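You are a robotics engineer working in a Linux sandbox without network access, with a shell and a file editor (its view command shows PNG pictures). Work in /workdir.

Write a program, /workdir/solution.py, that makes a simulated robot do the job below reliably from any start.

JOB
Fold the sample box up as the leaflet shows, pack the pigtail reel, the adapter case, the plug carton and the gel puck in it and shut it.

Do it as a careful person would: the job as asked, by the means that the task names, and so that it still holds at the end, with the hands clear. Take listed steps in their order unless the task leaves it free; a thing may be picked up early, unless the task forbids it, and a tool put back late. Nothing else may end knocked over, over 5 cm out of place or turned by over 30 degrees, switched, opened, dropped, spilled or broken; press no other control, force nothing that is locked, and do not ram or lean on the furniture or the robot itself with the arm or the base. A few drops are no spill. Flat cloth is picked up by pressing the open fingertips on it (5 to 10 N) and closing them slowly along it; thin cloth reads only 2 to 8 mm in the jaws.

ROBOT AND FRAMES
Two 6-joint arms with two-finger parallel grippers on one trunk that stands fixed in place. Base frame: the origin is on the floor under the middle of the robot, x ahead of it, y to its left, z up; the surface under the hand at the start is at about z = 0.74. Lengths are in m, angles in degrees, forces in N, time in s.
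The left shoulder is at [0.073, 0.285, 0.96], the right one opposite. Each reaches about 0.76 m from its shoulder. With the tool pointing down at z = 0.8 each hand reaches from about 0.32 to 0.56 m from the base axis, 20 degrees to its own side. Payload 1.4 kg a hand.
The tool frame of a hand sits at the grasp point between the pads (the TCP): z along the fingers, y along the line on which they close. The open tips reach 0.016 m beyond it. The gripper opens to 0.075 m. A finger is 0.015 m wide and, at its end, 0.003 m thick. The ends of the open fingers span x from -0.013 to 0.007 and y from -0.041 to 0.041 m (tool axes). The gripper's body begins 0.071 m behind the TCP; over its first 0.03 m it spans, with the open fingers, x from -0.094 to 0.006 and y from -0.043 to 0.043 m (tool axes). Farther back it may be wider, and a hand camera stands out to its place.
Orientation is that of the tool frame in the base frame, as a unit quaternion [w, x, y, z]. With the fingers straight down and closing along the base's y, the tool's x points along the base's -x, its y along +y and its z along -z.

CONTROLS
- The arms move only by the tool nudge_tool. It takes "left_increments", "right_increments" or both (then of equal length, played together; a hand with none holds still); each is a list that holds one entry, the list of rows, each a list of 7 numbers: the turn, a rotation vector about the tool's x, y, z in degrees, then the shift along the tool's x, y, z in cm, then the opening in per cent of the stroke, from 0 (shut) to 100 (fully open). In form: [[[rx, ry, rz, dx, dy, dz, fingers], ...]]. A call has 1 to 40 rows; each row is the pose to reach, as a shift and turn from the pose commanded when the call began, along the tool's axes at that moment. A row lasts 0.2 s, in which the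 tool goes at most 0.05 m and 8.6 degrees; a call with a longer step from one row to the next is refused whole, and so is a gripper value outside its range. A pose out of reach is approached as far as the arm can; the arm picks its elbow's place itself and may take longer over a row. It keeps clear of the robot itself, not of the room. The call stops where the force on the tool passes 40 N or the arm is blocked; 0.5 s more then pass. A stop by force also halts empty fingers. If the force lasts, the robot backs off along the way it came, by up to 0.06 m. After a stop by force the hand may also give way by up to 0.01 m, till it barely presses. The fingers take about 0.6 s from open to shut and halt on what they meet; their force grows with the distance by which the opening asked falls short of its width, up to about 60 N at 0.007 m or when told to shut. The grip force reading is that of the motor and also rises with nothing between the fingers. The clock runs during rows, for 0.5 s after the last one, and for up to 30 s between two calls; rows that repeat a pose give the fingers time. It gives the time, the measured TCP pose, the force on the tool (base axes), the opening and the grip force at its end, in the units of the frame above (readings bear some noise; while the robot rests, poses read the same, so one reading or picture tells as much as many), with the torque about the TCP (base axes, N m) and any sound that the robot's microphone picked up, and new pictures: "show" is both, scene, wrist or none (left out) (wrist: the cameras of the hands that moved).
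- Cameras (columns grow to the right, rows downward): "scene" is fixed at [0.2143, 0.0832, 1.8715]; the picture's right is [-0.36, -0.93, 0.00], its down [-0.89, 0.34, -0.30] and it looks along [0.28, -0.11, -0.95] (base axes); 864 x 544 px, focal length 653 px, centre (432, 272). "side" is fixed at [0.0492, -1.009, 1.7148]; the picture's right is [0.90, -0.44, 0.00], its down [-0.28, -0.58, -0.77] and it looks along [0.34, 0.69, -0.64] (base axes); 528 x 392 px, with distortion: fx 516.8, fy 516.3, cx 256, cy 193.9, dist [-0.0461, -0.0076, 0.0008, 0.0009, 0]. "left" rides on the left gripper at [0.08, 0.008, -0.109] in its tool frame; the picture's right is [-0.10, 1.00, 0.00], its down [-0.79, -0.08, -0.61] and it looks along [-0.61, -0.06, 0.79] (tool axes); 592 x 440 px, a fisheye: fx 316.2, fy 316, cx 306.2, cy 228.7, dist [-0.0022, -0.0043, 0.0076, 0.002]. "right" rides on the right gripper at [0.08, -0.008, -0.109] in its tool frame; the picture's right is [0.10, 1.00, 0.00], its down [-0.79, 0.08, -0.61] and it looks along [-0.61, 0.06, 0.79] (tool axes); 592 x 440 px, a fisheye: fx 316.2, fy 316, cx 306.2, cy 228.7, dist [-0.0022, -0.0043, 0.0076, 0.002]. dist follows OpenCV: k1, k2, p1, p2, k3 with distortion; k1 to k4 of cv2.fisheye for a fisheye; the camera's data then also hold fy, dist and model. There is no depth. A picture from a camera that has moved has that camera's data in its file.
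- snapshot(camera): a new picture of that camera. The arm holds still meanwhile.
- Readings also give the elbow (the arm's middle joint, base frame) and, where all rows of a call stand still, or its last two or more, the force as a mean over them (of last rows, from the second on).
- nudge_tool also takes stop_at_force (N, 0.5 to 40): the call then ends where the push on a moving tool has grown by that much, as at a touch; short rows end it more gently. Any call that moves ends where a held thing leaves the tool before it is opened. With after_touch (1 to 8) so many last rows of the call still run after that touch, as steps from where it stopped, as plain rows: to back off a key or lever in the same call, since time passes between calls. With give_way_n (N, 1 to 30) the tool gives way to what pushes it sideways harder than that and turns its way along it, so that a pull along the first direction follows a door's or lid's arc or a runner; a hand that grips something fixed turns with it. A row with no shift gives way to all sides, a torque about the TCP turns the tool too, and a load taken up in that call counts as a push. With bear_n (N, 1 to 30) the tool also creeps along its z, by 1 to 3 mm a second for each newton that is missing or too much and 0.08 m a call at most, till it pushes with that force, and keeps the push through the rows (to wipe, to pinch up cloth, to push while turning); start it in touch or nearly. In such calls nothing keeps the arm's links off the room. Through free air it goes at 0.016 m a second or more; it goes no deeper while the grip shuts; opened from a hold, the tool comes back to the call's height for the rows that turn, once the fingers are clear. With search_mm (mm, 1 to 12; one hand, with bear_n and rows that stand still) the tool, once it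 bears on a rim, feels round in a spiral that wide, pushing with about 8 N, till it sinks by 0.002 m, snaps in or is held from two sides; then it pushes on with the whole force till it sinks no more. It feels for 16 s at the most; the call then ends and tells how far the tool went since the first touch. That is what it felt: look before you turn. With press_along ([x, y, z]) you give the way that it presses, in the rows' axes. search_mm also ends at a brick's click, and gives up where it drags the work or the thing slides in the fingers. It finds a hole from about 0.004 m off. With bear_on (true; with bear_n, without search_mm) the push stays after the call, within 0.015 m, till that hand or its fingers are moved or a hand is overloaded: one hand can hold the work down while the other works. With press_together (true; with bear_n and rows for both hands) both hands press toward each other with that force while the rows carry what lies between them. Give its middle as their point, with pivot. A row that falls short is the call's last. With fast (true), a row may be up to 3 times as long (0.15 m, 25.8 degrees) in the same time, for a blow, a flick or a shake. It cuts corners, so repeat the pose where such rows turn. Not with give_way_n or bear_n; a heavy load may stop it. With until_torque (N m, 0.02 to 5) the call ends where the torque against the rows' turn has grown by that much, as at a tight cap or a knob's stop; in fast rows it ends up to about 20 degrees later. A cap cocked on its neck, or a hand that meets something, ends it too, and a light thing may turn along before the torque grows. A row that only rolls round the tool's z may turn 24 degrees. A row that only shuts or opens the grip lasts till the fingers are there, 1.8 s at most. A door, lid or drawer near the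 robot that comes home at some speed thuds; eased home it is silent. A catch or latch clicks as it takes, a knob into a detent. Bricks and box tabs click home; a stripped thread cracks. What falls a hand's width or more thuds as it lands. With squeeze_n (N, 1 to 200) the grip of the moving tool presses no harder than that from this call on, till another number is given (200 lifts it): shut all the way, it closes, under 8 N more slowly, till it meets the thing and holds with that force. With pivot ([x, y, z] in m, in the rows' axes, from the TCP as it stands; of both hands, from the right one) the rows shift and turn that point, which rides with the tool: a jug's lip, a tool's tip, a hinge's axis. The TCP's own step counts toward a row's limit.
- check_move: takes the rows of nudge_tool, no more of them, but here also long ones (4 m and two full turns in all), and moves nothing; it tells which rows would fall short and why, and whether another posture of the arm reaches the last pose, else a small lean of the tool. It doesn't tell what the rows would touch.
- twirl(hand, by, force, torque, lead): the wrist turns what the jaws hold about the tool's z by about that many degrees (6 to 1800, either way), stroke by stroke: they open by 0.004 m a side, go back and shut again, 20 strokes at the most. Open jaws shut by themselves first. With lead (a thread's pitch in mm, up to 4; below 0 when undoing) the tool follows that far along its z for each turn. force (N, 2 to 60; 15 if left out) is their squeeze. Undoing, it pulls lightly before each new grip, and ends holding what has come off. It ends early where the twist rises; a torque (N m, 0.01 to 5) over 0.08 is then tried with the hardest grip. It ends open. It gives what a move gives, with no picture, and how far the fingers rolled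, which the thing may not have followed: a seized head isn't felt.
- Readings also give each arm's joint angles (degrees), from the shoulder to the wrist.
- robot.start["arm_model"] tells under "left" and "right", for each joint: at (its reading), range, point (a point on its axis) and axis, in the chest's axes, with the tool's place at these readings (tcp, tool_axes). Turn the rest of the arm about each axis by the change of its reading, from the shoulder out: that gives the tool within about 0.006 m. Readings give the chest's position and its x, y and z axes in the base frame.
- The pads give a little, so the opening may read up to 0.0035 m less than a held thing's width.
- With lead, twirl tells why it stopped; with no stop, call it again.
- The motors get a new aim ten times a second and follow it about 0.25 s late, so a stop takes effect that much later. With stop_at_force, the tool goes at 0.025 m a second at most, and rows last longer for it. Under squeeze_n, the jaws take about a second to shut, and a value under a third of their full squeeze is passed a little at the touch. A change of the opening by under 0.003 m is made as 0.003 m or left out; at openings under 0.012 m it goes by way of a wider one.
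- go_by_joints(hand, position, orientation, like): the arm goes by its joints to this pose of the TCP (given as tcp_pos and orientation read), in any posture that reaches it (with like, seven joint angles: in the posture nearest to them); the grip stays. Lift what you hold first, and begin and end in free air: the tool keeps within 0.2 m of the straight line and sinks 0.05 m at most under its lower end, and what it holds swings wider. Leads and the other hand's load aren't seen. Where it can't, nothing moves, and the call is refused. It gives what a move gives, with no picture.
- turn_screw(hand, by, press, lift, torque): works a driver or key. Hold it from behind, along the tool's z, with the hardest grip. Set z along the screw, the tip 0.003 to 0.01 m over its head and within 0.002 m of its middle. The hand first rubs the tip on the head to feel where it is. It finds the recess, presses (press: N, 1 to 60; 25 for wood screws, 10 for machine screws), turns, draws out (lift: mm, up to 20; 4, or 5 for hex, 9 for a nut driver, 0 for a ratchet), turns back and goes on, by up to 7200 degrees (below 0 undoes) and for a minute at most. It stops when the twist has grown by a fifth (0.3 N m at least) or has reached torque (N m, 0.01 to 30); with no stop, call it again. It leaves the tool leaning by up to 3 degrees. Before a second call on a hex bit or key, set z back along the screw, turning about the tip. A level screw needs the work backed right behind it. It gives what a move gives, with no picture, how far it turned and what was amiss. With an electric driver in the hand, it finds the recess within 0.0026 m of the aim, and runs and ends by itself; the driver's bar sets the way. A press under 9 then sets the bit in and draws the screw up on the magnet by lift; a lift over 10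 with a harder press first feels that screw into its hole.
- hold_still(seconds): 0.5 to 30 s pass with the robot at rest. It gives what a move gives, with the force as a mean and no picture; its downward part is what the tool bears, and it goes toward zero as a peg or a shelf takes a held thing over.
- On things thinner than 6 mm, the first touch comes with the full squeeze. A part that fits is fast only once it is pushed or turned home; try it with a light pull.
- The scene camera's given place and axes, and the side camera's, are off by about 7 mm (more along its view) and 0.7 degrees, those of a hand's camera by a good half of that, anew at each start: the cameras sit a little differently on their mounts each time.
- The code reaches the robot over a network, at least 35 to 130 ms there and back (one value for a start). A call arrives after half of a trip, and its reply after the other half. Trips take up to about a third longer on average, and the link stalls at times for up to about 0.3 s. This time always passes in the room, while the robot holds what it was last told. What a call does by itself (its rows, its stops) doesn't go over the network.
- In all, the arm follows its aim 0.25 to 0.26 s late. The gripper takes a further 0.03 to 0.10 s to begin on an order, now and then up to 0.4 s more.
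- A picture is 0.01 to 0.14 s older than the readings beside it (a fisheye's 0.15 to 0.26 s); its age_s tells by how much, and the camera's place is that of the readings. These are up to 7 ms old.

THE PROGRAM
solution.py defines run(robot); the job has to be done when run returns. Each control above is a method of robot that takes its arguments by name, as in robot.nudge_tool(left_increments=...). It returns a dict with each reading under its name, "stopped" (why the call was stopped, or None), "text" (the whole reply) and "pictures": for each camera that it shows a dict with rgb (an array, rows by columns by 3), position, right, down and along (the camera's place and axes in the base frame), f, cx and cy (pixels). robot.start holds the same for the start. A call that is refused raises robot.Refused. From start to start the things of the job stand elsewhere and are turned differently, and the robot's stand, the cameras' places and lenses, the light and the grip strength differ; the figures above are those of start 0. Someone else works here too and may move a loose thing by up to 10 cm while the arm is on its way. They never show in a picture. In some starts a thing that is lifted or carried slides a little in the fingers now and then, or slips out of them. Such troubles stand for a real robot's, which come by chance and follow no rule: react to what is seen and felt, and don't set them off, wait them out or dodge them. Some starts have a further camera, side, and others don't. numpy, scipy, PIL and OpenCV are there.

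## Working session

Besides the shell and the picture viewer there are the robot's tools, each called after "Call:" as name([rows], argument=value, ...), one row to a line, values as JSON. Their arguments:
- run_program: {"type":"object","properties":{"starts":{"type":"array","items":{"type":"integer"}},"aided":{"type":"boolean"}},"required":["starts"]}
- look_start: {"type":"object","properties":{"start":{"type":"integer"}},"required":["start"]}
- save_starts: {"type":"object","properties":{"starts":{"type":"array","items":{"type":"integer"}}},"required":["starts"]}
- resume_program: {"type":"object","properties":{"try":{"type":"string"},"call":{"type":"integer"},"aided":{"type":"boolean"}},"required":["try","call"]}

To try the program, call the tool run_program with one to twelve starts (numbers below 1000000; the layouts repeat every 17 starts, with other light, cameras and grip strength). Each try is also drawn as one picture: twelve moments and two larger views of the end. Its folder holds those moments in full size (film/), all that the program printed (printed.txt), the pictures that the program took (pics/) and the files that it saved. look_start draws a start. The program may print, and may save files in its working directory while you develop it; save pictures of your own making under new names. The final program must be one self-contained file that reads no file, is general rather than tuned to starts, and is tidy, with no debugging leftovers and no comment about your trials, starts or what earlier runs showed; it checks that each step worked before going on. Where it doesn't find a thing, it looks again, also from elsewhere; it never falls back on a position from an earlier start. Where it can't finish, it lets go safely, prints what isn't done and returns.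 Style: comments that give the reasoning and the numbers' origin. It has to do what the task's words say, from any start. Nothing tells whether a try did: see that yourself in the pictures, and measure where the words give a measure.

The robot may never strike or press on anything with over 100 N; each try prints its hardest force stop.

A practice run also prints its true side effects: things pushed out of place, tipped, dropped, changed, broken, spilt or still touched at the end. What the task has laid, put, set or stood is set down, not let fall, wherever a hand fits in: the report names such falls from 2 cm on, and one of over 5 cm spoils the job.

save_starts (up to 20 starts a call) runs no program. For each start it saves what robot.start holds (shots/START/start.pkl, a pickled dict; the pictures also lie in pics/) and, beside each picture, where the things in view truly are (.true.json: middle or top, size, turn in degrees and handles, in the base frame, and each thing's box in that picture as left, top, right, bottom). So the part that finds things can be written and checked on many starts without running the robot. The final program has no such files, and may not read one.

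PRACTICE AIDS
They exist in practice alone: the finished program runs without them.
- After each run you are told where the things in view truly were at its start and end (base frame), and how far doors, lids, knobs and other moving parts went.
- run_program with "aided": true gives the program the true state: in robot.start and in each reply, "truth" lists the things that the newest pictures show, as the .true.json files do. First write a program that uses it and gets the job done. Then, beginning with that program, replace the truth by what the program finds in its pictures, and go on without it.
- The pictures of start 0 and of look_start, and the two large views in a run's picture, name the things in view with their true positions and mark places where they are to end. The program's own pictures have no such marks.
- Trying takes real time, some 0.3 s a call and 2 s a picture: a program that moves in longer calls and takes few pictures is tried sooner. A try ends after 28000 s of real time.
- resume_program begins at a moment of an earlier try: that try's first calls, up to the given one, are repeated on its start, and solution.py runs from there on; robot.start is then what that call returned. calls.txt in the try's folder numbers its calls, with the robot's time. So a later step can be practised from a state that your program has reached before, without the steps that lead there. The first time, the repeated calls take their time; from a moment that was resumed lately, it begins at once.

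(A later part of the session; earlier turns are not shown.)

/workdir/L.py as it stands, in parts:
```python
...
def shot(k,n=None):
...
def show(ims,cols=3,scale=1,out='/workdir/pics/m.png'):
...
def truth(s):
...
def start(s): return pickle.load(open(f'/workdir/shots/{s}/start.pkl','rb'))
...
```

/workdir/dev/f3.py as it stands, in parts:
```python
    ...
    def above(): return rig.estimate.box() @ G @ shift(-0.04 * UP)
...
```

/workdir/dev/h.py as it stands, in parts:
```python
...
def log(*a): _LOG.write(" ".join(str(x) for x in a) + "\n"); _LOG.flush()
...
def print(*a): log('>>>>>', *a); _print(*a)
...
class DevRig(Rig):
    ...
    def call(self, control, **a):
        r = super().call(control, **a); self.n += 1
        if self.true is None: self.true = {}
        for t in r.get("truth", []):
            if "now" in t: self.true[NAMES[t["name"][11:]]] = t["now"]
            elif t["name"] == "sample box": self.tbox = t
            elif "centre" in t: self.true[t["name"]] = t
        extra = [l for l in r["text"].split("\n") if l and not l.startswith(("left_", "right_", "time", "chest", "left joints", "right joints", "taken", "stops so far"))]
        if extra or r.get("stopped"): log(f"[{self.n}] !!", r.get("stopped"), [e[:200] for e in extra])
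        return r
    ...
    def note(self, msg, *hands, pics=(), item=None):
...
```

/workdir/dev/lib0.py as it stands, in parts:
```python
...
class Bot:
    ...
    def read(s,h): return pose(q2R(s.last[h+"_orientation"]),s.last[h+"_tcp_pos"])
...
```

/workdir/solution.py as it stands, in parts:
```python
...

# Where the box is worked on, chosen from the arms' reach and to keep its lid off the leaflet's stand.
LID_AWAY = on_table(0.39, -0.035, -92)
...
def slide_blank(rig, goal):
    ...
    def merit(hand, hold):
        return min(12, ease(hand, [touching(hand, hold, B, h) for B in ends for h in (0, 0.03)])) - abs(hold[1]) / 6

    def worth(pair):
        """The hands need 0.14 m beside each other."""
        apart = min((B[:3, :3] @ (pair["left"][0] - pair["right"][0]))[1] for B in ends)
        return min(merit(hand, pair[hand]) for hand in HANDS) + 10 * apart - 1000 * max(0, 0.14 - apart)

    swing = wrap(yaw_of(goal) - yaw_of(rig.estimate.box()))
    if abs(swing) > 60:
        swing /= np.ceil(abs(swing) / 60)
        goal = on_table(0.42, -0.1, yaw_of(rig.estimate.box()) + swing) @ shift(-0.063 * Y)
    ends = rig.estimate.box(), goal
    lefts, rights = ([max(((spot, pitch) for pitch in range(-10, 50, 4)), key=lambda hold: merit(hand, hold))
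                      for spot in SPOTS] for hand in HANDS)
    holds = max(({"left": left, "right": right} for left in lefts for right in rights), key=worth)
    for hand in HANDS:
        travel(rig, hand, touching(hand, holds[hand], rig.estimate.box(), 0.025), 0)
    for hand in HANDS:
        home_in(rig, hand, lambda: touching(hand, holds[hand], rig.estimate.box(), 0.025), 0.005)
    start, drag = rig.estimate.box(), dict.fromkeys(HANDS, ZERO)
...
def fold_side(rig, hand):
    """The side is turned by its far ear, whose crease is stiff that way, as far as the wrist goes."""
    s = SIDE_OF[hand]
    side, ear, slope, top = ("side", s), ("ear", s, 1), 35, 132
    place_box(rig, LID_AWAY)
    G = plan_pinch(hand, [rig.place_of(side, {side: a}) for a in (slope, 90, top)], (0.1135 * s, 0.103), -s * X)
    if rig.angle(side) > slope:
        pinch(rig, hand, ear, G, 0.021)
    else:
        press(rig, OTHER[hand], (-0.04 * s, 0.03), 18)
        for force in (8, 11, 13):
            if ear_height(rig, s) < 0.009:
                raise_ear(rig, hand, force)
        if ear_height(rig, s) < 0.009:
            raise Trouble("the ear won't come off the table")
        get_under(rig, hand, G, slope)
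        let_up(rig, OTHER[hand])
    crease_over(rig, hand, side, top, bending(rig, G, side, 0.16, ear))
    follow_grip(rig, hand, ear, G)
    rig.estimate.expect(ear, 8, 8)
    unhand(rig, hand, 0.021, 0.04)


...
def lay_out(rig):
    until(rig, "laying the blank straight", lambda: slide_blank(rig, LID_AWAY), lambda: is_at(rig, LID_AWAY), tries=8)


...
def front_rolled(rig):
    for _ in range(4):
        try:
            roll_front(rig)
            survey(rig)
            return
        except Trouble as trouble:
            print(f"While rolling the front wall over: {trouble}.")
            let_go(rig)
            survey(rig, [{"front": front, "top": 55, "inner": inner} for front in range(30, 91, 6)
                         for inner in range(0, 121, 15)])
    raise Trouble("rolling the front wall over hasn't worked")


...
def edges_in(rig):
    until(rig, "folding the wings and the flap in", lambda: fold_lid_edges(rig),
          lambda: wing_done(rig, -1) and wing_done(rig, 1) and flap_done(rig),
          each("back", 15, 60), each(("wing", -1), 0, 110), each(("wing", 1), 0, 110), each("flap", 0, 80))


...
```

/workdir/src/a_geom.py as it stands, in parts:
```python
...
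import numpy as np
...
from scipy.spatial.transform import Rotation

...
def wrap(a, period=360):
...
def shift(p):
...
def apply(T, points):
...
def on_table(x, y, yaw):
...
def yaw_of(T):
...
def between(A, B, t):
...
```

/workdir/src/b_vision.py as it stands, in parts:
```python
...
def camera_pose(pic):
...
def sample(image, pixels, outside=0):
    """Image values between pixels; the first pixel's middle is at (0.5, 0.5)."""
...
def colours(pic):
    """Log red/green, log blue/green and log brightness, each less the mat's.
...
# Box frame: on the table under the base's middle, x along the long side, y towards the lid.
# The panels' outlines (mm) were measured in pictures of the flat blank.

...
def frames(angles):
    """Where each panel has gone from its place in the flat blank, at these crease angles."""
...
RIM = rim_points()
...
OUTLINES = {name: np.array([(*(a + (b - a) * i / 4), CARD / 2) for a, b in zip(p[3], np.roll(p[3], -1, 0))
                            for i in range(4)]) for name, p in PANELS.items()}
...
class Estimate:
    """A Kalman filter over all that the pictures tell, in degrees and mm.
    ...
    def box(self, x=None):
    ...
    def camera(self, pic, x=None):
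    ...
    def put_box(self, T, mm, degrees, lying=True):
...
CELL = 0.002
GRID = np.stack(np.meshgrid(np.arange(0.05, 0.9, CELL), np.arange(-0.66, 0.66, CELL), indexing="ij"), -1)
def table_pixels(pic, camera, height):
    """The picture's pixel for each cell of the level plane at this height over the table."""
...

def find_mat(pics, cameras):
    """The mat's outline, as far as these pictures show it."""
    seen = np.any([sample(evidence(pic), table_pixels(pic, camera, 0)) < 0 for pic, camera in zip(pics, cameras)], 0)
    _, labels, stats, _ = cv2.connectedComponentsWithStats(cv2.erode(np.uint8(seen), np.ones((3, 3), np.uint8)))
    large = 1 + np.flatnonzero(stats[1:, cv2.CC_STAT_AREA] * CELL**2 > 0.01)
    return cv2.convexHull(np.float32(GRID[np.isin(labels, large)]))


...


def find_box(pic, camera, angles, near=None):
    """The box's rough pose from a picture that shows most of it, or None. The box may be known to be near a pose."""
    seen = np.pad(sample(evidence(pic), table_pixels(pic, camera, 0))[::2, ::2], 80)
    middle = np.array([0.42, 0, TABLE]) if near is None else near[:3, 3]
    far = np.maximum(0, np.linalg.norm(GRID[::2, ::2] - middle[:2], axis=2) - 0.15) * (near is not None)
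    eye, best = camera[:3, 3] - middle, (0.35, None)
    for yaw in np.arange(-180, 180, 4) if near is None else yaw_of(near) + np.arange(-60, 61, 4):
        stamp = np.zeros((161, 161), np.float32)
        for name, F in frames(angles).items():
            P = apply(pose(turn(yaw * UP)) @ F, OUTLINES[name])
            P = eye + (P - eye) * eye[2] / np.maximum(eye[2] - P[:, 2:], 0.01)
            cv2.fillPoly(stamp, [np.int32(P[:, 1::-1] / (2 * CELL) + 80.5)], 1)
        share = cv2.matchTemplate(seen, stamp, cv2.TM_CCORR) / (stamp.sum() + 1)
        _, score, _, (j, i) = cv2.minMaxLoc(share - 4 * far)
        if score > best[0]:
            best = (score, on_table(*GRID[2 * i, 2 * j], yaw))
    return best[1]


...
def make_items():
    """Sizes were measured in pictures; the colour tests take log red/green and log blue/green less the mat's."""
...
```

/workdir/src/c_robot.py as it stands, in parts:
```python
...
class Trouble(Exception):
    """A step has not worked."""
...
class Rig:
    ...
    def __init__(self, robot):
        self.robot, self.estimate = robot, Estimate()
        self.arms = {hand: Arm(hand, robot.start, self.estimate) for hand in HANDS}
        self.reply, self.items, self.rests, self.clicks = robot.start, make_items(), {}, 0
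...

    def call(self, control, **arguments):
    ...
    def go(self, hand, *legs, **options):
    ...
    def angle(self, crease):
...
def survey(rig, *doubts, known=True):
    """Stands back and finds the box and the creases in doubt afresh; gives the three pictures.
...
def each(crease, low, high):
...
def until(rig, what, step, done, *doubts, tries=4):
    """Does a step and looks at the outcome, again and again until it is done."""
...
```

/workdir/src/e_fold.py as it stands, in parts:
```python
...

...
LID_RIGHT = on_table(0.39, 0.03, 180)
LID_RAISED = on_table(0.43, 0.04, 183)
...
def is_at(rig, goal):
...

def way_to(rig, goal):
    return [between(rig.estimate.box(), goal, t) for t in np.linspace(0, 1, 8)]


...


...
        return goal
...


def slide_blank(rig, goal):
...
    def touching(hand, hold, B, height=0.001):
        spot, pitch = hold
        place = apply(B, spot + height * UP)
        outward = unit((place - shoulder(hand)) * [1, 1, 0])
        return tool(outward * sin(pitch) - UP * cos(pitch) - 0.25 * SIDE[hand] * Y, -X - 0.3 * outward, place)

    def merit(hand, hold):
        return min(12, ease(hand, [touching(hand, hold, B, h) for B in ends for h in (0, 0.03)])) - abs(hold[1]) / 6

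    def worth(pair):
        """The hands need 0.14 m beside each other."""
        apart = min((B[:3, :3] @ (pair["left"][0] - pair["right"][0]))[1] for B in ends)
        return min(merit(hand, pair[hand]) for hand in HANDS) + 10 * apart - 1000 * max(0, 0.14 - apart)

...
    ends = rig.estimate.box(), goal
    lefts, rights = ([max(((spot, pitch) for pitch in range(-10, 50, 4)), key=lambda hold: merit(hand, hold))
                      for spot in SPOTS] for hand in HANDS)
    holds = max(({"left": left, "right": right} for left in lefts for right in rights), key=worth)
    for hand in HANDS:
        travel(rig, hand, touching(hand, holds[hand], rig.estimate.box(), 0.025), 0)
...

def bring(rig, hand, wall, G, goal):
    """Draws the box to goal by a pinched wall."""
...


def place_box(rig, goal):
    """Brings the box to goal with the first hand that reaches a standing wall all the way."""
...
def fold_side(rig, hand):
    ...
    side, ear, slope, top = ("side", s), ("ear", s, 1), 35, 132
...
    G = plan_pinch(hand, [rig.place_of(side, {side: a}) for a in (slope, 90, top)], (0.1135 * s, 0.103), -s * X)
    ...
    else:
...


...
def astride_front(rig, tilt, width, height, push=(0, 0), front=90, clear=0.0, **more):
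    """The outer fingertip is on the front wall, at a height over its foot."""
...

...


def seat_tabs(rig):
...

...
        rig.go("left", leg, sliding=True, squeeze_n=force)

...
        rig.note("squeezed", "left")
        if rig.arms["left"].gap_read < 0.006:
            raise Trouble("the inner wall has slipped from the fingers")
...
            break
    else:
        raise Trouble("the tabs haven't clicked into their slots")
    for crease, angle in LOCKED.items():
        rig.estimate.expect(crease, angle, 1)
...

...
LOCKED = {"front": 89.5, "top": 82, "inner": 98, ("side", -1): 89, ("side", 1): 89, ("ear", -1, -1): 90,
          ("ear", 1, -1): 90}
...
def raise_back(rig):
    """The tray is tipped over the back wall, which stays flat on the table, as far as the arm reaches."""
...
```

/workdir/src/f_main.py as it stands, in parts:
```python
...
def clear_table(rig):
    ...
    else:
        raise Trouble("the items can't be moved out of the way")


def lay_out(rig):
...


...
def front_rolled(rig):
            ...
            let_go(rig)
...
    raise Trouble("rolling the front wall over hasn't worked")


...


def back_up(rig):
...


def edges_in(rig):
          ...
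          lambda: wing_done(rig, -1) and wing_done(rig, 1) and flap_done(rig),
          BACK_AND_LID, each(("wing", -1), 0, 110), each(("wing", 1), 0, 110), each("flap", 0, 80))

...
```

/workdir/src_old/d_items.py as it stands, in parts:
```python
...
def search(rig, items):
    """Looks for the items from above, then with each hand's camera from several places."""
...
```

```bash
cd /workdir && python3 - <<'E'
p='src/e_fold.py'; s=open(p).read()
a=s.index('def seat_tabs(rig):'); b=s.index('    for crease, angle in LOCKED.items():')
s=s[:a]+'''def seat_tabs(rig):
    """The tabs scrape over the base to their slots and click in when the inner wall is drawn down by 1 mm.

    Rolling the shut hand moves one pad against the other: outward it lifts the inner wall, so that the
    tabs don't jam on the way, and inward it draws that wall down."""
    def squeeze(tilt, width, force, down=1, wait=4):
        leg = astride_front(rig, tilt, width, 0.014, (2, -down), gap=0, wait=wait)
        rig.go("left", leg, sliding=True, squeeze_n=force)

    squeeze(2, 0.018, 40)
    for force in (30, 40, 50):
        squeeze(6, 0.012, 40)
        squeeze(6, 0.01, 200, wait=8)
        squeeze(-2, 0.01, force)
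        rig.note("squeezed", "left")
        if rig.arms["left"].gap_read < 0.006:
            raise Trouble("the inner wall has slipped from the fingers")
        for tilt, down in ((-8, 8), (-14, 12), (-19, 16), (-24, 20)):
            if not tabs_home(rig):
                squeeze(tilt, 0.012, force, down)
                rig.note(f"dragged {tilt}", "left")
        rig.go("left", astride_front(rig, 0, 0.01, 0.014, (0, -3), gap=0), sliding=True, squeeze_n=10)
        if tabs_home(rig):
            break
    else:
        raise Trouble("the tabs haven't clicked into their slots")
'''+s[b:]
s=s.replace('''def seat_tabs(rig):''','''def tabs_home(rig):
    """Nothing else in this job clicks."""
    return rig.clicks >= 2


def seat_tabs(rig):''')
s=s.replace('''LID_AWAY = on_table(0.39, -0.035, -92)
''','''# With the lid away it lies at the first of two places, or as far towards the second as the leaflet's stand demands.
LID_AWAY = on_table(0.39, -0.035, -92), on_table(0.37, -0.07, -96)
''')
s=s.replace("# Where the box is worked on, chosen from the arms' reach and to keep its lid off the leaflet's stand.","# Where the box is worked on, chosen from the arms' reach.")
s=s.replace("place_box(rig, LID_AWAY)","place_box(rig, rig.lid_away)")
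s=s.replace('''def slide_blank(rig, goal):
    """Draws the flat blank towards goal with both hands: fingers grip card (0.8) better than the mat does (0.5).

    A turn of over 60 degrees takes several strokes, about the blank's middle and away from the leaflet."""
''','''def way_to(rig, goal):
    return [between(rig.estimate.box(), goal, t) for t in np.linspace(0, 1, 8)]


def stand_gap(rig, places, enough=0.015):
    """How near the flat blank comes to the leaflet's stand at these places."""
    rim = np.vstack([apply(B, RIM[1])[:, :2] for B in places])
    return min(enough, rig.stand.query(rim)[0].min())


def next_stroke(rig, goal):
    """A turn of over 60 degrees, or one that would brush the stand, is made about the blank's middle, off the stand."""
    yaw = yaw_of(rig.estimate.box())
    swing = wrap(yaw_of(goal) - yaw)
    if abs(swing) < 12 or abs(swing) < 60 and stand_gap(rig, way_to(rig, goal)[1:]) > 0.005:
        return goal
    yaw += swing / np.ceil(abs(swing) / 60)
    options = [on_table(0.42, y, yaw) @ shift(-0.063 * Y) for y in (-0.1, -0.115, -0.13, -0.145)]
    return max(options, key=lambda B: stand_gap(rig, way_to(rig, B)[1:]))


def slide_blank(rig, goal):
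    """Draws the flat blank towards goal with both hands: fingers grip card (0.8) better than the mat does (0.5)."""
''')
s=s.replace('''    swing = wrap(yaw_of(goal) - yaw_of(rig.estimate.box()))
    if abs(swing) > 60:
        swing /= np.ceil(abs(swing) / 60)
        goal = on_table(0.42, -0.1, yaw_of(rig.estimate.box()) + swing) @ shift(-0.063 * Y)
    ends =''','''    goal = next_stroke(rig, goal)
    ends =''')
s=s.replace('''def way_to(rig, goal):
    return [between(rig.estimate.box(), goal, t) for t in np.linspace(0, 1, 8)]


def bring(''','''def bring(''')
open(p,'w').write(s)

p='src/b_vision.py'; s=open(p).read()
s=s.replace('''def find_box(pic, camera''','''def find_stand(pic, camera):
    """The places beyond the work that the leaflet's white stand covers in the picture from above."""
    a, b, light = np.moveaxis(sample(colours(pic), table_pixels(pic, camera, 0)), -1, 0)
    white = (a > 0.15) & (a < 0.5) & (abs(b) < 0.2) & (light > -0.3) & (GRID[..., 0] > 0.53)
    return GRID[cv2.morphologyEx(np.uint8(white), cv2.MORPH_OPEN, np.ones((4, 4), np.uint8)) > 0]


def find_box(pic, camera''')
open(p,'w').write(s)

p='src/a_geom.py'; s=open(p).read()
s=s.replace("from scipy.spatial.transform","from scipy.spatial import KDTree\nfrom scipy.spatial.transform")
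open(p,'w').write(s)

p='src/c_robot.py'; s=open(p).read()
s=s.replace('''        self.reply, self.items, self.rests, self.clicks = robot.start, make_items(), {}, 0
''','''        self.reply, self.items, self.rests, self.clicks = robot.start, make_items(), {}, 0
        self.stand = self.lid_away = None
''')
open(p,'w').write(s)

p='src/f_main.py'; s=open(p).read()
s=s.replace('''        raise Trouble("the items can't be moved out of the way")
    survey(rig)
''','''        raise Trouble("the items can't be moved out of the way")
''')
s=s.replace('''    until(rig, "laying the blank straight", lambda: slide_blank(rig, LID_AWAY), lambda: is_at(rig, LID_AWAY), tries=8)
''','''    pic = survey(rig)[0]
    rig.stand = KDTree(find_stand(pic, rig.estimate.camera(pic)))
    goal = rig.lid_away = max((between(*LID_AWAY, t) for t in np.linspace(0, 1, 6)), key=lambda B: stand_gap(rig, [B]))
    until(rig, "laying the blank straight", lambda: slide_blank(rig, goal), lambda: is_at(rig, goal), tries=10)
''')
s=s.replace('''            survey(rig, [{"front": front, "top": 55, "inner": inner} for front in range(30, 91, 6)
                         for inner in range(0, 121, 15)])
''','''            survey(rig, [{"front": front, "top": min(bend, 55), "inner": max(0, bend - 55)}
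                         for front in range(30, 91, 6) for bend in range(10, 181, 15)])
''')
s=s.replace('''def back_up(rig):
    until(rig, "folding the back wall up", lambda: raise_back(rig), lambda: rig.angle("back") > 22, each("back", 0, 60))
''','''# The lid's crease may have yielded along with the back wall's.
BACK_AND_LID = [{"back": back, "lid": lid} for back in range(0, 46, 5) for lid in (0, 10, 20, 30)]


def back_up(rig):
    until(rig, "folding the back wall up", lambda: raise_back(rig), lambda: rig.angle("back") > 22, BACK_AND_LID)
''')
s=s.replace('''          each("back", 15, 60), each(("wing", -1)''','''          BACK_AND_LID, each(("wing", -1)''')
open(p,'w').write(s)
E
cat > t21.py <<'E'
exec(open('L.py').read())
ims=[]
class R: pass
for s in range(17):
    st=start(s); p=dict(st['pictures']['scene']); cam=camera_pose(p)
    im=sample(p['rgb'],table_pixels(p,cam,0))[::-1,::-1].copy()
    def px(x,y): return (int((0.66-y)/CELL),int((0.9-x)/CELL))
    S=find_stand(p,cam); r=R(); r.stand=KDTree(S)
    for q in S: im[px(*q)[1]-1,px(*q)[0]-1]=(255,0,255)
    goal=max((between(*LID_AWAY,t) for t in np.linspace(0,1,6)),key=lambda B:stand_gap(r,[B]))
    t=truth(s)['sample box']; r.estimate=Estimate(); r.estimate.put_box(on_table(*t['centre'][:2],t['yaw']),1,1); out=[]
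    for k in range(8):
        if is_at(r,goal): break
        B=next_stroke(r,goal); out.append(f"({B[0,3]:.2f},{B[1,3]:.2f},{yaw_of(B):.0f}) {1000*stand_gap(r,way_to(r,B)[1:]):.0f}"); r.estimate.put_box(B,1,1)
    print(s,t['yaw'],*out)
    for name,F in frames({}).items():
        P=apply(goal@F,OUTLINES[name]); cv2.polylines(im,[np.int32([px(*q[:2]) for q in P])],True,(255,0,0),1)
    im=im[40:220,160:460]; cv2.putText(im,str(s),(5,20),0,0.8,(0,0,255),2); ims.append(im)
show(ims,6,0.8)
E
python3 t21.py
```

```text
0 54.0 (0.43,-0.16,5) 15 (0.38,-0.15,-43) 15 (0.39,-0.04,-92) 15
1 -73.0 (0.36,-0.14,-92) 0 (0.39,-0.04,-92) 0
2 -99.0 (0.37,-0.07,-96) 12
3 -111.0 (0.36,-0.11,-96) 1 (0.37,-0.07,-96) 13
4 71.0 (0.44,-0.21,16) 0 (0.38,-0.19,-39) 0 (0.36,-0.14,-94) 0 (0.38,-0.05,-94) 0
5 -144.0 (0.36,-0.12,-96) 0 (0.37,-0.07,-96) 10
6 -121.0 (0.36,-0.14,-94) 1 (0.38,-0.06,-94) 15
7 -63.0 (0.36,-0.10,-92) 1 (0.39,-0.04,-92) 0
8 -89.0 (0.39,-0.04,-93) 3
9 -78.0 (0.36,-0.14,-93) 0 (0.39,-0.04,-93) 0
10 -123.0 (0.36,-0.10,-92) 0 (0.39,-0.04,-92) 13
11 -111.0 (0.36,-0.13,-92) 3 (0.39,-0.04,-92) 2
12 -65.0 (0.37,-0.06,-95) 15
13 -90.0 (0.39,-0.04,-92) 0
14 88.0 (0.45,-0.06,147) 0 (0.39,-0.04,-154) 0 (0.36,-0.09,-95) 0 (0.37,-0.06,-95) 0
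15 -107.0 (0.36,-0.10,-94) 1 (0.38,-0.06,-94) 1
16 -79.0 (0.36,-0.13,-94) 1 (0.38,-0.06,-94) 0
```

View /workdir/pics/m.png

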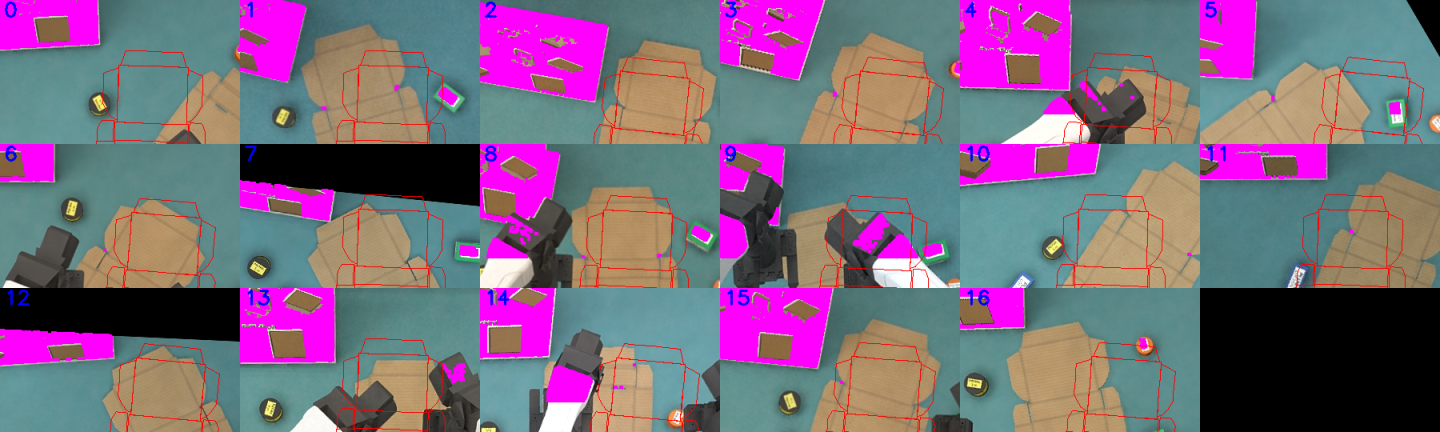

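```bash
cd /workdir && python3 - <<'E'
p='src/b_vision.py'; s=open(p).read()
s=s.replace('''    return GRID[cv2.morphologyEx(np.uint8(white), cv2.MORPH_OPEN, np.ones((4, 4), np.uint8)) > 0]
''','''    return large_patches(cv2.morphologyEx(np.uint8(white), cv2.MORPH_OPEN, np.ones((4, 4), np.uint8)), 0.004)
''')
s=s.replace('''    _, labels, stats, _ = cv2.connectedComponentsWithStats(cv2.erode(np.uint8(seen), np.ones((3, 3), np.uint8)))
    large = 1 + np.flatnonzero(stats[1:, cv2.CC_STAT_AREA] * CELL**2 > 0.01)
    return cv2.convexHull(np.float32(GRID[np.isin(labels, large)]))
''','''    return cv2.convexHull(np.float32(large_patches(cv2.erode(np.uint8(seen), np.ones((3, 3), np.uint8)), 0.01)))
''')
s=s.replace('''def find_mat(pics''','''def large_patches(mask, area):
    """The places of the cells that belong to patches of at least this area."""
    _, labels, stats, _ = cv2.connectedComponentsWithStats(mask)
    return GRID[np.isin(labels, 1 + np.flatnonzero(stats[1:, cv2.CC_STAT_AREA] * CELL**2 > area))]


def find_mat(pics''')
open(p,'w').write(s)
E
cat > t22.py <<'E'
exec(open('L.py').read())
import re as _re
class R: pass
def plan(name,p,cam,t):
    S=find_stand(p,cam); r=R(); r.stand=KDTree(S)
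    goal=max((between(*LID_AWAY,t) for t in np.linspace(0,1,6)),key=lambda B:stand_gap(r,[B]))
    r.estimate=Estimate(); r.estimate.put_box(on_table(*t['centre'][:2],t['yaw']),1,1); out=[]
    for k in range(8):
        if is_at(r,goal): break
        B=next_stroke(r,goal); out.append(f"({B[0,3]:.3f},{B[1,3]:.3f},{yaw_of(B):.0f}) {1000*stand_gap(r,way_to(r,B)[1:]):.0f}"); r.estimate.put_box(B,1,1)
    print(name,len(S),t['yaw'],*out)
for s in (1,2,3,5,6,7,10,11,12,15,16):
    p=dict(start(s)['pictures']['scene']); plan(s,p,camera_pose(p),truth(s)['sample box'])
for d in ('075_start4','064_start0','059_start8'):
    n=int(_re.search(r'mark clear_table call (\d+)',open(f'runs/{d}/log.txt').read())[1])
    for k in range(n,0,-1):
        try: p,E,true,tbox=shot(k,d)
        except FileNotFoundError: continue
        if 'hand' not in p: plan(d,p,E.camera(p),tbox); break
print(KDTree(np.zeros((0,2))).query(np.zeros((3,2)))[0])
E
python3 t22.py; grep -n "def is_aside" -A14 src/d_items.py;  grep -n "def set_aside" -A28 src/d_items.py
```

```text
1 21385 -73.0 (0.390,-0.035,-92) 15
2 35561 -99.0 (0.370,-0.070,-96) 12
3 31922 -111.0 (0.390,-0.035,-92) 15
5 20712 -144.0 (0.390,-0.035,-92) 15
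6 26965 -121.0 (0.390,-0.035,-92) 15
7 11204 -63.0 (0.357,-0.143,-92) 9 (0.390,-0.035,-92) 15
10 18847 -123.0 (0.390,-0.035,-92) 15
11 28180 -111.0 (0.390,-0.035,-92) 15
12 13060 -65.0 (0.374,-0.063,-95) 15
15 37407 -107.0 (0.386,-0.042,-93) 15
16 27521 -79.0 (0.390,-0.035,-92) 13
075_start4 44290 71.0 (0.437,-0.161,15) 15 (0.379,-0.193,-40) 15 (0.357,-0.138,-96) 15 (0.370,-0.070,-96) 15
064_start0 30471 54.0 (0.426,-0.163,5) 15 (0.377,-0.146,-43) 15 (0.390,-0.035,-92) 15
121:def is_aside(rig, item):
122-    x, y = item.pose[:2, 3]
123-    return abs(y) > 0.39 and 0.28 < x < 0.52
124-
125-
126-def set_aside(rig, item, mat):
127-    """Moves an item out of the way of the folding, to a place well on the mat that its hand reaches with ease."""
128-    hand, others = own_hand(item), obstacles(rig, item)
129-
130-    def badness(place):
131-        lack = max(0, 0.065 - room(others, place), 0.06 - cv2.pointPolygonTest(mat, tuple(place), True))
132-        return 20 * lack + abs(place[0] - 0.36) + 2 * abs(abs(place[1]) - 0.43)
133-
134-    places = [np.array([x, y * SIDE[hand]]) for x in np.arange(0.3, 0.51, 0.01) for y in np.arange(0.4, 0.481, 0.01)]
135-    place = min(places, key=badness)
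126:def set_aside(rig, item, mat):
127-    """Moves an item out of the way of the folding, to a place well on the mat that its hand reaches with ease."""
128-    hand, others = own_hand(item), obstacles(rig, item)
129-
130-    def badness(place):
131-        lack = max(0, 0.065 - room(others, place), 0.06 - cv2.pointPolygonTest(mat, tuple(place), True))
132-        return 20 * lack + abs(place[0] - 0.36) + 2 * abs(abs(place[1]) - 0.43)
133-
134-    places = [np.array([x, y * SIDE[hand]]) for x in np.arange(0.3, 0.51, 0.01) for y in np.arange(0.4, 0.481, 0.01)]
135-    place = min(places, key=badness)
136-
137-    def goal(G):
138-        """The item turned so that the hand's camera comes to face the robot."""
139-        return on_table(*place, 180 - yaw_of(G))
140-
141-    G = pick(rig, hand, item, goal)
142-    carry(rig, hand, item, G, goal(G))
143-    set_down(rig, hand, item, G, goal(G))
144-
145-
146-def in_box(rig, item):
147-    """The item's pose in the box if it lies clear of where the wings and the flap come down, else None."""
148-    P = inv(rig.estimate.box()) @ item.pose
149-    x, y, _ = apply(P, item.corners).T
150-    return P if abs(x).max() < 0.083 and y.min() > -0.064 and y.max() < 0.076 else None
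151-
152-
153-def free_place(rig, item):
154-    """The item's own place in the box, or a mirror image of it where something else has come to lie there."""Traceback (most recent call last):
  File "/workdir/t22.py", line 15, in <module>
    n=int(_re.search(r'mark clear_table call (\d+)',open(f'runs/{d}/log.txt').read())[1])
          ~~~~~~~~~~~~~~~~~~~~~~~~~~~~~~~~~~~~~~~~~~~~~~~~~~~~~~~~~~~~~~~~~~~~~~~~~~~^^^
TypeError: 'NoneType' object is not subscriptable
```

```bash
cd /workdir && ./mk && sed -i 's/ END {print "lack lines", k}//' summ
```

```text
(no output)
```

Call:
run_program(starts=[3,4,5,6,9], aided=true)

```text
start 3: the program ran to its end; ended at 1324 s after 961 calls; force stops 0; side effects: none; picture: runs/077_start3/film.png
truly, at the start (base frame, m): sample box middle [0.437, -0.002, 0.741], turned -111.0 degrees; pigtail reel middle [0.441, 0.243, 0.75], turned 174.0 degrees; sample box inside top [0.439, -0.002, 0.743], turned -111.0 degrees; adapter case middle [0.431, -0.383, 0.75], turned -8.0 degrees; plug carton middle [0.508, 0.404, 0.749], turned -147.0 degrees; gel puck middle [0.651, -0.26, 0.749], turned 160.0 degrees; sample box right front ear middle [0.301, -0.071, 0.741], turned to -0.0 degrees (shut 90.0, open 0.0); sample box right side middle [0.396, -0.108, 0.741], turned to 0.0 degrees (shut 90.0, open 0.0); sample box front wall middle [0.344, 0.034, 0.741], turned to -0.0 degrees (shut 90.0, open 0.0); sample box wall top middle [0.32, 0.043, 0.741], turned to -0.0 degrees (shut 90.0, open 0.0); sample box right back ear middle [0.488, -0.143, 0.741], turned to 0.0 degrees (shut 90.0, open 0.0); sample box inner wall middle [0.297, 0.052, 0.741], turned to 0.0 degrees (shut 90.0, open 0.0); sample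 box back wall middle [0.53, -0.037, 0.741], turned to -0.0 degrees (shut 90.0, open 0.0); sample box right lid wing middle [0.583, -0.169, 0.741], turned to 0.0 degrees (shut 90.0, open 0.0); sample box left front ear middle [0.383, 0.141, 0.741], turned to -0.0 degrees (shut 90.0, open 0.0); sample box left side middle [0.478, 0.105, 0.741], turned to 0.0 degrees (shut 90.0, open 0.0)
truly, at the end (base frame, m): sample box middle [0.436, 0.041, 0.741], turned -179.0 degrees; pigtail reel middle [0.394, 0.062, 0.753], turned 121.0 degrees; sample box inside top [0.436, 0.039, 0.743], turned -179.0 degrees; adapter case middle [0.466, 0.064, 0.753], turned 1.0 degrees; plug carton middle [0.404, 0.003, 0.752], turned 1.0 degrees; gel puck middle [0.477, 0.005, 0.752], turned 86.0 degrees; sample box right front ear middle [0.372, 0.114, 0.764], turned to 89.6 degrees (shut 90.0, open 0.0); sample box wall top middle [0.435, 0.115, 0.787], turned to 75.4 degrees (shut 90.0, open 0.0); sample box front wall middle [0.435, 0.118, 0.764], turned to 89.6 degrees (shut 90.0, open 0.0); sample box inner wall middle [0.435, 0.111, 0.766], turned to 103.4 degrees (shut 90.0, open 0.0); sample box lid flap middle [0.435, 0.107, 0.762], turned to 87.8 degrees (shut 90.0, open 0.0); sample box left front ear middle [0.499, 0.115, 0.764], turned to 89.6 degrees (shut 90.0, open 0.0); sample box right side middle [0.344, 0.04, 0.764], turned to 89.4 degrees (shut 90.0, open 0.0); sample box right lid wing middle [0.349, 0.037, 0.766], turned to 87.6 degrees (shut 90.0, open 0.0); sample box lid middle [0.436, 0.036, 0.783], turned to 92.5 degrees (shut 90.0, open 0.0); sample box right back ear middle [0.371, -0.033, 0.764], turned to 89.7 degrees (shut 90.0, open 0.0)
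truly, parts that move: sample box right front ear turns from 90 (shut) to 0 (open) degrees: -0 at the start, -28.3 to 141.1 on the way, 89.6 at the end; sample box right side turns from 90 (shut) to 0 (open) degrees: 0 at the start, 0 to 146.9 on the way, 89.4 at the end; sample box front wall turns from 90 (shut) to 0 (open) degrees: -0 at the start, -3.7 to 96.5 on the way, 89.6 at the end; sample box wall top turns from 90 (shut) to 0 (open) degrees: -0 at the start, -1.8 to 89.4 on the way, 75.4 at the end; sample box right back ear turns from 90 (shut) to 0 (open) degrees: 0 at the start, -32.7 to 141.7 on the way, 89.7 at the end; sample box inner wall turns from 90 (shut) to 0 (open) degrees: 0 at the start, -4.6 to 110.4 on the way, 103.4 at the end; sample box back wall turns from 90 (shut) to 0 (open) degrees: -0 at the start, -5.3 to 90.6 on the way, 90.3 at the end; sample box right lid wing turns from 90 (shut) to 0 (open) degrees: 0 at the start, -0.2 to 149.6 on the way, 87.6 at the end
While folding the front wall up: the left hand hasn't got the card.
While rolling the front wall over: the inner wall doesn't get past the ears.
While rolling the front wall over: the tabs haven't clicked into their slots.
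While rolling the front wall over: the inner wall doesn't get past the ears.

start 4: the program ran to its end; ended at 1246 s after 856 calls; force stops 0; side effects: none; picture: runs/077_start4/film.png
truly, at the start (base frame, m): sample box middle [0.464, -0.121, 0.741], turned 71.0 degrees; pigtail reel middle [0.425, 0.242, 0.75], turned -17.0 degrees; sample box inside top [0.462, -0.12, 0.743], turned 71.0 degrees; adapter case middle [0.39, -0.46, 0.75], turned 81.0 degrees; plug carton middle [0.351, 0.105, 0.749], turned -21.0 degrees; gel puck middle [0.233, -0.296, 0.749], turned -26.0 degrees; sample box right lid wing middle [0.311, 0.041, 0.741], turned to 0.0 degrees (shut 90.0, open 0.0); sample box lid middle [0.281, -0.059, 0.741], turned to 0.0 degrees (shut 90.0, open 0.0); sample box lid flap middle [0.196, -0.03, 0.741], turned to 0.0 degrees (shut 90.0, open 0.0); sample box back wall middle [0.37, -0.089, 0.741], turned to -0.0 degrees (shut 90.0, open 0.0); sample box right back ear middle [0.407, 0.019, 0.741], turned to 0.0 degrees (shut 90.0, open 0.0); sample box left lid wing middle [0.244, -0.156, 0.741], turned to 0.0 degrees (shut 90.0, open 0.0); sample box left back ear middle [0.334, -0.197, 0.741], turned to 0.0 degrees (shut 90.0, open 0.0); sample box left side middle [0.427, -0.229, 0.741], turned to 0.0 degrees (shut 90.0, open 0.0); sample box right side middle [0.5, -0.012, 0.741], turned to 0.0 degrees (shut 90.0, open 0.0); sample box left front ear middle [0.523, -0.261, 0.741], turned to -0.0 degrees (shut 90.0, open 0.0)
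truly, at the end (base frame, m): sample box middle [0.422, 0.042, 0.741], turned -174.0 degrees; pigtail reel middle [0.375, 0.067, 0.753], turned -84.0 degrees; sample box inside top [0.422, 0.041, 0.743], turned -174.0 degrees; adapter case middle [0.452, 0.067, 0.753], turned -171.0 degrees; plug carton middle [0.395, 0.009, 0.752], turned -174.0 degrees; gel puck middle [0.465, 0.016, 0.752], turned 114.0 degrees; sample box wall top middle [0.415, 0.115, 0.787], turned to 81.1 degrees (shut 90.0, open 0.0); sample box right front ear middle [0.352, 0.109, 0.764], turned to 89.6 degrees (shut 90.0, open 0.0); sample box front wall middle [0.414, 0.119, 0.764], turned to 89.4 degrees (shut 90.0, open 0.0); sample box inner wall middle [0.415, 0.112, 0.765], turned to 97.9 degrees (shut 90.0, open 0.0); sample box lid flap middle [0.415, 0.107, 0.762], turned to 84.9 degrees (shut 90.0, open 0.0); sample box left front ear middle [0.477, 0.122, 0.764], turned to 89.6 degrees (shut 90.0, open 0.0); sample box right back ear middle [0.364, -0.038, 0.764], turned to 89.4 degrees (shut 90.0, open 0.0); sample box right side middle [0.331, 0.033, 0.764], turned to 89.6 degrees (shut 90.0, open 0.0); sample box right lid wing middle [0.335, 0.029, 0.766], turned to 87.6 degrees (shut 90.0, open 0.0); sample box lid middle [0.423, 0.036, 0.783], turned to 94.8 degrees (shut 90.0, open 0.0)
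truly, parts that move: sample box right lid wing turns from 90 (shut) to 0 (open) degrees: 0 at the start, 0 to 150 on the way, 87.6 at the end; sample box lid turns from 90 (shut) to 0 (open) degrees: 0 at the start, -1.3 to 94.8 on the way, 94.8 at the end; sample box lid flap turns from 90 (shut) to 0 (open) degrees: 0 at the start, 0 to 120.1 on the way, 84.9 at the end; sample box back wall turns from 90 (shut) to 0 (open) degrees: -0 at the start, -4.5 to 90.6 on the way, 87.7 at the end; sample box right back ear turns from 90 (shut) to 0 (open) degrees: 0 at the start, -13 to 141.6 on the way, 89.4 at the end; sample box left lid wing turns from 90 (shut) to 0 (open) degrees: 0 at the start, -0.2 to 149.5 on the way, 87.6 at the end; sample box left back ear turns from 90 (shut) to 0 (open) degrees: 0 at the start, -24.5 to 141.2 on the way, 89.4 at the end; sample box left side turns from 90 (shut) to 0 (open) degrees: 0 at the start, 0 to 144.1 on the way, 89.6 at the end
While packing: stopped in row 8 (right hand): the held thing left the tool; the commanded pose is now the measured one.
While packing: stopped in row 9 (right hand): the held thing left the tool; the commanded pose is now the measured one.
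While packing: stopped in row 28 (right hand): the held thing left the tool; the commanded pose is now the measured one.

start 5: the program ran to its end; ended at 812 s after 625 calls; force stops 0; side effects: none; picture: runs/077_start5/film.png
truly, at the start (base frame, m): sample box middle [0.412, 0.194, 0.741], turned -144.0 degrees; pigtail reel middle [0.535, 0.427, 0.75], turned 171.0 degrees; sample box inside top [0.413, 0.193, 0.743], turned -144.0 degrees; adapter case middle [0.53, -0.156, 0.75], turned 7.0 degrees; plug carton middle [0.399, 0.443, 0.749], turned 179.0 degrees; gel puck middle [0.505, -0.258, 0.749], turned -139.0 degrees; sample box front wall middle [0.353, 0.275, 0.741], turned to -0.0 degrees (shut 90.0, open 0.0); sample box wall top middle [0.338, 0.295, 0.741], turned to -0.0 degrees (shut 90.0, open 0.0); sample box inner wall middle [0.323, 0.316, 0.741], turned to 0.0 degrees (shut 90.0, open 0.0); sample box right front ear middle [0.259, 0.209, 0.741], turned to -0.0 degrees (shut 90.0, open 0.0); sample box right side middle [0.319, 0.127, 0.741], turned to 0.0 degrees (shut 90.0, open 0.0); sample box left front ear middle [0.444, 0.344, 0.741], turned to -0.0 degrees (shut 90.0, open 0.0); sample box left side middle [0.504, 0.262, 0.741], turned to 0.0 degrees (shut 90.0, open 0.0); sample box back wall middle [0.47, 0.114, 0.741], turned to -0.0 degrees (shut 90.0, open 0.0); sample box right back ear middle [0.378, 0.047, 0.741], turned to 0.0 degrees (shut 90.0, open 0.0); sample box left back ear middle [0.562, 0.182, 0.741], turned to 0.0 degrees (shut 90.0, open 0.0)
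truly, at the end (base frame, m): sample box middle [0.391, 0.015, 0.742], turned 178.0 degrees; pigtail reel middle [0.298, 0.406, 0.75], turned 64.0 degrees; sample box inside top [0.391, 0.013, 0.743], turned 178.0 degrees; adapter case middle [0.447, -0.43, 0.75], turned 0.0 degrees; plug carton middle [0.399, 0.443, 0.749], turned 179.0 degrees; gel puck middle [0.361, -0.43, 0.749], turned -49.0 degrees; sample box lid flap middle [0.384, -0.268, 0.742], turned to 0.4 degrees (shut 90.0, open 0.0); sample box right lid wing middle [0.282, -0.178, 0.742], turned to 0.1 degrees (shut 90.0, open 0.0); sample box lid middle [0.386, -0.178, 0.742], turned to -0.0 degrees (shut 90.0, open 0.0); sample box wall top middle [0.394, 0.12, 0.78], turned to 29.2 degrees (shut 90.0, open 0.0); sample box inner wall middle [0.394, 0.101, 0.794], turned to 71.8 degrees (shut 90.0, open 0.0); sample box right front ear middle [0.328, 0.093, 0.766], turned to 83.3 degrees (shut 90.0, open 0.0); sample box front wall middle [0.394, 0.105, 0.759], turned to 51.6 degrees (shut 90.0, open 0.0); sample box left lid wing middle [0.49, -0.184, 0.742], turned to 0.1 degrees (shut 90.0, open 0.0); sample box left front ear middle [0.459, 0.09, 0.767], turned to 82.3 degrees (shut 90.0, open 0.0); sample box back wall middle [0.389, -0.084, 0.742], turned to -0.0 degrees (shut 90.0, open 0.0)
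truly, parts that move: sample box front wall turns from 90 (shut) to 0 (open) degrees: -0 at the start, -0.1 to 92.2 on the way, 51.6 at the end; sample box wall top turns from 90 (shut) to 0 (open) degrees: -0 at the start, -0.1 to 85 on the way, 29.2 at the end; sample box inner wall turns from 90 (shut) to 0 (open) degrees: 0 at the start, 0 to 121.8 on the way, 71.8 at the end; sample box right front ear turns from 90 (shut) to 0 (open) degrees: -0 at the start, -21.5 to 141.1 on the way, 83.3 at the end; sample box right side turns from 90 (shut) to 0 (open) degrees: 0 at the start, 0 to 143.8 on the way, 85 at the end; sample box left front ear turns from 90 (shut) to 0 (open) degrees: -0 at the start, -14.9 to 142.1 on the way, 82.3 at the end; sample box left side turns from 90 (shut) to 0 (open) degrees: 0 at the start, 0 to 141.6 on the way, 83.5 at the end; sample box back wall turns from 90 (shut) to 0 (open) degrees: -0 at the start, -5.4 to 6.3 on the way, -0 at the end
While rolling the front wall over: the tabs haven't clicked into their slots.
While rolling the front wall over: the tabs haven't clicked into their slots.
While rolling the front wall over: the box isn't as it was last seen.
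While rolling the front wall over: the box isn't as it was last seen.

start 6: the program ran to its end; ended at 1040 s after 716 calls; force stops 0; side effects: none; picture: runs/077_start6/film.png
truly, at the start (base frame, m): sample box middle [0.4, 0.058, 0.741], turned -121.0 degrees; pigtail reel middle [0.659, 0.159, 0.75], turned -14.0 degrees; sample box inside top [0.401, 0.057, 0.743], turned -121.0 degrees; adapter case middle [0.545, -0.333, 0.75], turned -127.0 degrees; plug carton middle [0.336, 0.41, 0.749], turned 129.0 degrees; gel puck middle [0.447, -0.267, 0.749], turned 93.0 degrees; sample box left front ear middle [0.372, 0.208, 0.741], turned to -0.0 degrees (shut 90.0, open 0.0); sample box front wall middle [0.315, 0.109, 0.741], turned to -0.0 degrees (shut 90.0, open 0.0); sample box wall top middle [0.293, 0.122, 0.741], turned to -0.0 degrees (shut 90.0, open 0.0); sample box inner wall middle [0.271, 0.136, 0.741], turned to -0.0 degrees (shut 90.0, open 0.0); sample box left side middle [0.459, 0.155, 0.741], turned to 0.0 degrees (shut 90.0, open 0.0); sample box right side middle [0.34, -0.04, 0.741], turned to 0.0 degrees (shut 90.0, open 0.0); sample box right front ear middle [0.253, 0.013, 0.741], turned to -0.0 degrees (shut 90.0, open 0.0); sample box left back ear middle [0.543, 0.104, 0.741], turned to 0.0 degrees (shut 90.0, open 0.0); sample box back wall middle [0.485, 0.006, 0.741], turned to -0.0 degrees (shut 90.0, open 0.0); sample box right back ear middle [0.425, -0.091, 0.741], turned to 0.0 degrees (shut 90.0, open 0.0)
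truly, at the end (base frame, m): sample box middle [0.429, 0.048, 0.741], turned -175.0 degrees; pigtail reel middle [0.386, 0.074, 0.753], turned -72.0 degrees; sample box inside top [0.429, 0.046, 0.743], turned -175.0 degrees; adapter case middle [0.459, 0.072, 0.753], turned -174.0 degrees; plug carton middle [0.402, 0.014, 0.752], turned -176.0 degrees; gel puck middle [0.469, 0.017, 0.752], turned 132.0 degrees; sample box wall top middle [0.423, 0.121, 0.787], turned to 80.2 degrees (shut 90.0, open 0.0); sample box right front ear middle [0.36, 0.116, 0.764], turned to 89.6 degrees (shut 90.0, open 0.0); sample box front wall middle [0.422, 0.124, 0.764], turned to 89.4 degrees (shut 90.0, open 0.0); sample box inner wall middle [0.423, 0.117, 0.766], turned to 98.8 degrees (shut 90.0, open 0.0); sample box lid flap middle [0.423, 0.114, 0.762], turned to 86.7 degrees (shut 90.0, open 0.0); sample box left front ear middle [0.486, 0.126, 0.764], turned to 89.6 degrees (shut 90.0, open 0.0); sample box right side middle [0.337, 0.041, 0.764], turned to 89.6 degrees (shut 90.0, open 0.0); sample box right lid wing middle [0.341, 0.037, 0.766], turned to 87.6 degrees (shut 90.0, open 0.0); sample box lid middle [0.429, 0.042, 0.783], turned to 93.4 degrees (shut 90.0, open 0.0); sample box right back ear middle [0.368, -0.03, 0.764], turned to 91.3 degrees (shut 90.0, open 0.0)
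truly, parts that move: sample box left front ear turns from 90 (shut) to 0 (open) degrees: -0 at the start, -14.2 to 140.3 on the way, 89.6 at the end; sample box front wall turns from 90 (shut) to 0 (open) degrees: -0 at the start, -0 to 93 on the way, 89.4 at the end; sample box wall top turns from 90 (shut) to 0 (open) degrees: -0 at the start, -0.5 to 98.2 on the way, 80.2 at the end; sample box inner wall turns from 90 (shut) to 0 (open) degrees: -0 at the start, -0 to 110 on the way, 98.8 at the end; sample box left side turns from 90 (shut) to 0 (open) degrees: 0 at the start, 0 to 141.2 on the way, 89.6 at the end; sample box right side turns from 90 (shut) to 0 (open) degrees: 0 at the start, 0 to 142.6 on the way, 89.6 at the end; sample box right front ear turns from 90 (shut) to 0 (open) degrees: -0 at the start, -18 to 140.4 on the way, 89.6 at the end; sample box left back ear turns from 90 (shut) to 0 (open) degrees: 0 at the start, -16.7 to 141.1 on the way, 91.4 at the end

start 9: the program ran to its end; ended at 1004 s after 724 calls; force stops 0; side effects: none; picture: runs/077_start9/film.png
truly, at the start (base frame, m): sample box middle [0.351, 0.04, 0.741], turned -78.0 degrees; pigtail reel middle [0.475, 0.397, 0.75], turned -79.0 degrees; sample box inside top [0.353, 0.04, 0.743], turned -78.0 degrees; adapter case middle [0.529, -0.187, 0.75], turned -75.0 degrees; plug carton middle [0.283, 0.239, 0.749], turned -20.0 degrees; gel puck middle [0.443, -0.237, 0.749], turned 95.0 degrees; sample box left side middle [0.328, 0.152, 0.741], turned to 0.0 degrees (shut 90.0, open 0.0); sample box left back ear middle [0.424, 0.172, 0.741], turned to 0.0 degrees (shut 90.0, open 0.0); sample box left front ear middle [0.228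, 0.131, 0.741], turned to -0.0 degrees (shut 90.0, open 0.0); sample box back wall middle [0.448, 0.06, 0.741], turned to -0.0 degrees (shut 90.0, open 0.0); sample box right front ear middle [0.275, -0.092, 0.741], turned to -0.0 degrees (shut 90.0, open 0.0); sample box left lid wing middle [0.522, 0.182, 0.741], turned to 0.0 degrees (shut 90.0, open 0.0); sample box front wall middle [0.254, 0.02, 0.741], turned to -0.0 degrees (shut 90.0, open 0.0); sample box wall top middle [0.228, 0.014, 0.741], turned to -0.0 degrees (shut 90.0, open 0.0); sample box inner wall middle [0.204, 0.009, 0.741], turned to -0.0 degrees (shut 90.0, open 0.0); sample box right side middle [0.374, -0.072, 0.741], turned to 0.0 degrees (shut 90.0, open 0.0)
truly, at the end (base frame, m): sample box middle [0.424, 0.054, 0.741], turned -174.0 degrees; pigtail reel middle [0.378, 0.076, 0.753], turned -132.0 degrees; sample box inside top [0.425, 0.052, 0.743], turned -174.0 degrees; adapter case middle [0.455, 0.078, 0.753], turned -173.0 degrees; plug carton middle [0.396, 0.017, 0.752], turned -174.0 degrees; gel puck middle [0.461, 0.022, 0.752], turned 143.0 degrees; sample box wall top middle [0.417, 0.127, 0.787], turned to 84.5 degrees (shut 90.0, open 0.0); sample box right front ear middle [0.354, 0.121, 0.764], turned to 89.6 degrees (shut 90.0, open 0.0); sample box front wall middle [0.417, 0.13, 0.764], turned to 89.4 degrees (shut 90.0, open 0.0); sample box inner wall middle [0.418, 0.123, 0.765], turned to 94.6 degrees (shut 90.0, open 0.0); sample box lid flap middle [0.418, 0.119, 0.762], turned to 85.0 degrees (shut 90.0, open 0.0); sample box left front ear middle [0.48, 0.133, 0.764], turned to 89.6 degrees (shut 90.0, open 0.0); sample box right side middle [0.333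, 0.045, 0.764], turned to 89.6 degrees (shut 90.0, open 0.0); sample box right lid wing middle [0.338, 0.041, 0.766], turned to 87.6 degrees (shut 90.0, open 0.0); sample box lid middle [0.425, 0.047, 0.783], turned to 94.7 degrees (shut 90.0, open 0.0); sample box back wall middle [0.432, -0.023, 0.764], turned to 87.9 degrees (shut 90.0, open 0.0)
truly, parts that move: sample box left side turns from 90 (shut) to 0 (open) degrees: 0 at the start, 0 to 142.6 on the way, 89.6 at the end; sample box left back ear turns from 90 (shut) to 0 (open) degrees: 0 at the start, -19.7 to 141.1 on the way, 90.4 at the end; sample box left front ear turns from 90 (shut) to 0 (open) degrees: -0 at the start, -18.2 to 140.9 on the way, 89.6 at the end; sample box back wall turns from 90 (shut) to 0 (open) degrees: -0 at the start, -3.1 to 90.6 on the way, 87.9 at the end; sample box right front ear turns from 90 (shut) to 0 (open) degrees: -0 at the start, -12.9 to 140.7 on the way, 89.6 at the end; sample box left lid wing turns from 90 (shut) to 0 (open) degrees: 0 at the start, -0.5 to 148.8 on the way, 87.6 at the end; sample box front wall turns from 90 (shut) to 0 (open) degrees: -0 at the start, -0 to 92.3 on the way, 89.4 at the end; sample box wall top turns from 90 (shut) to 0 (open) degrees: -0 at the start, -0 to 98.3 on the way, 84.5 at the end
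```

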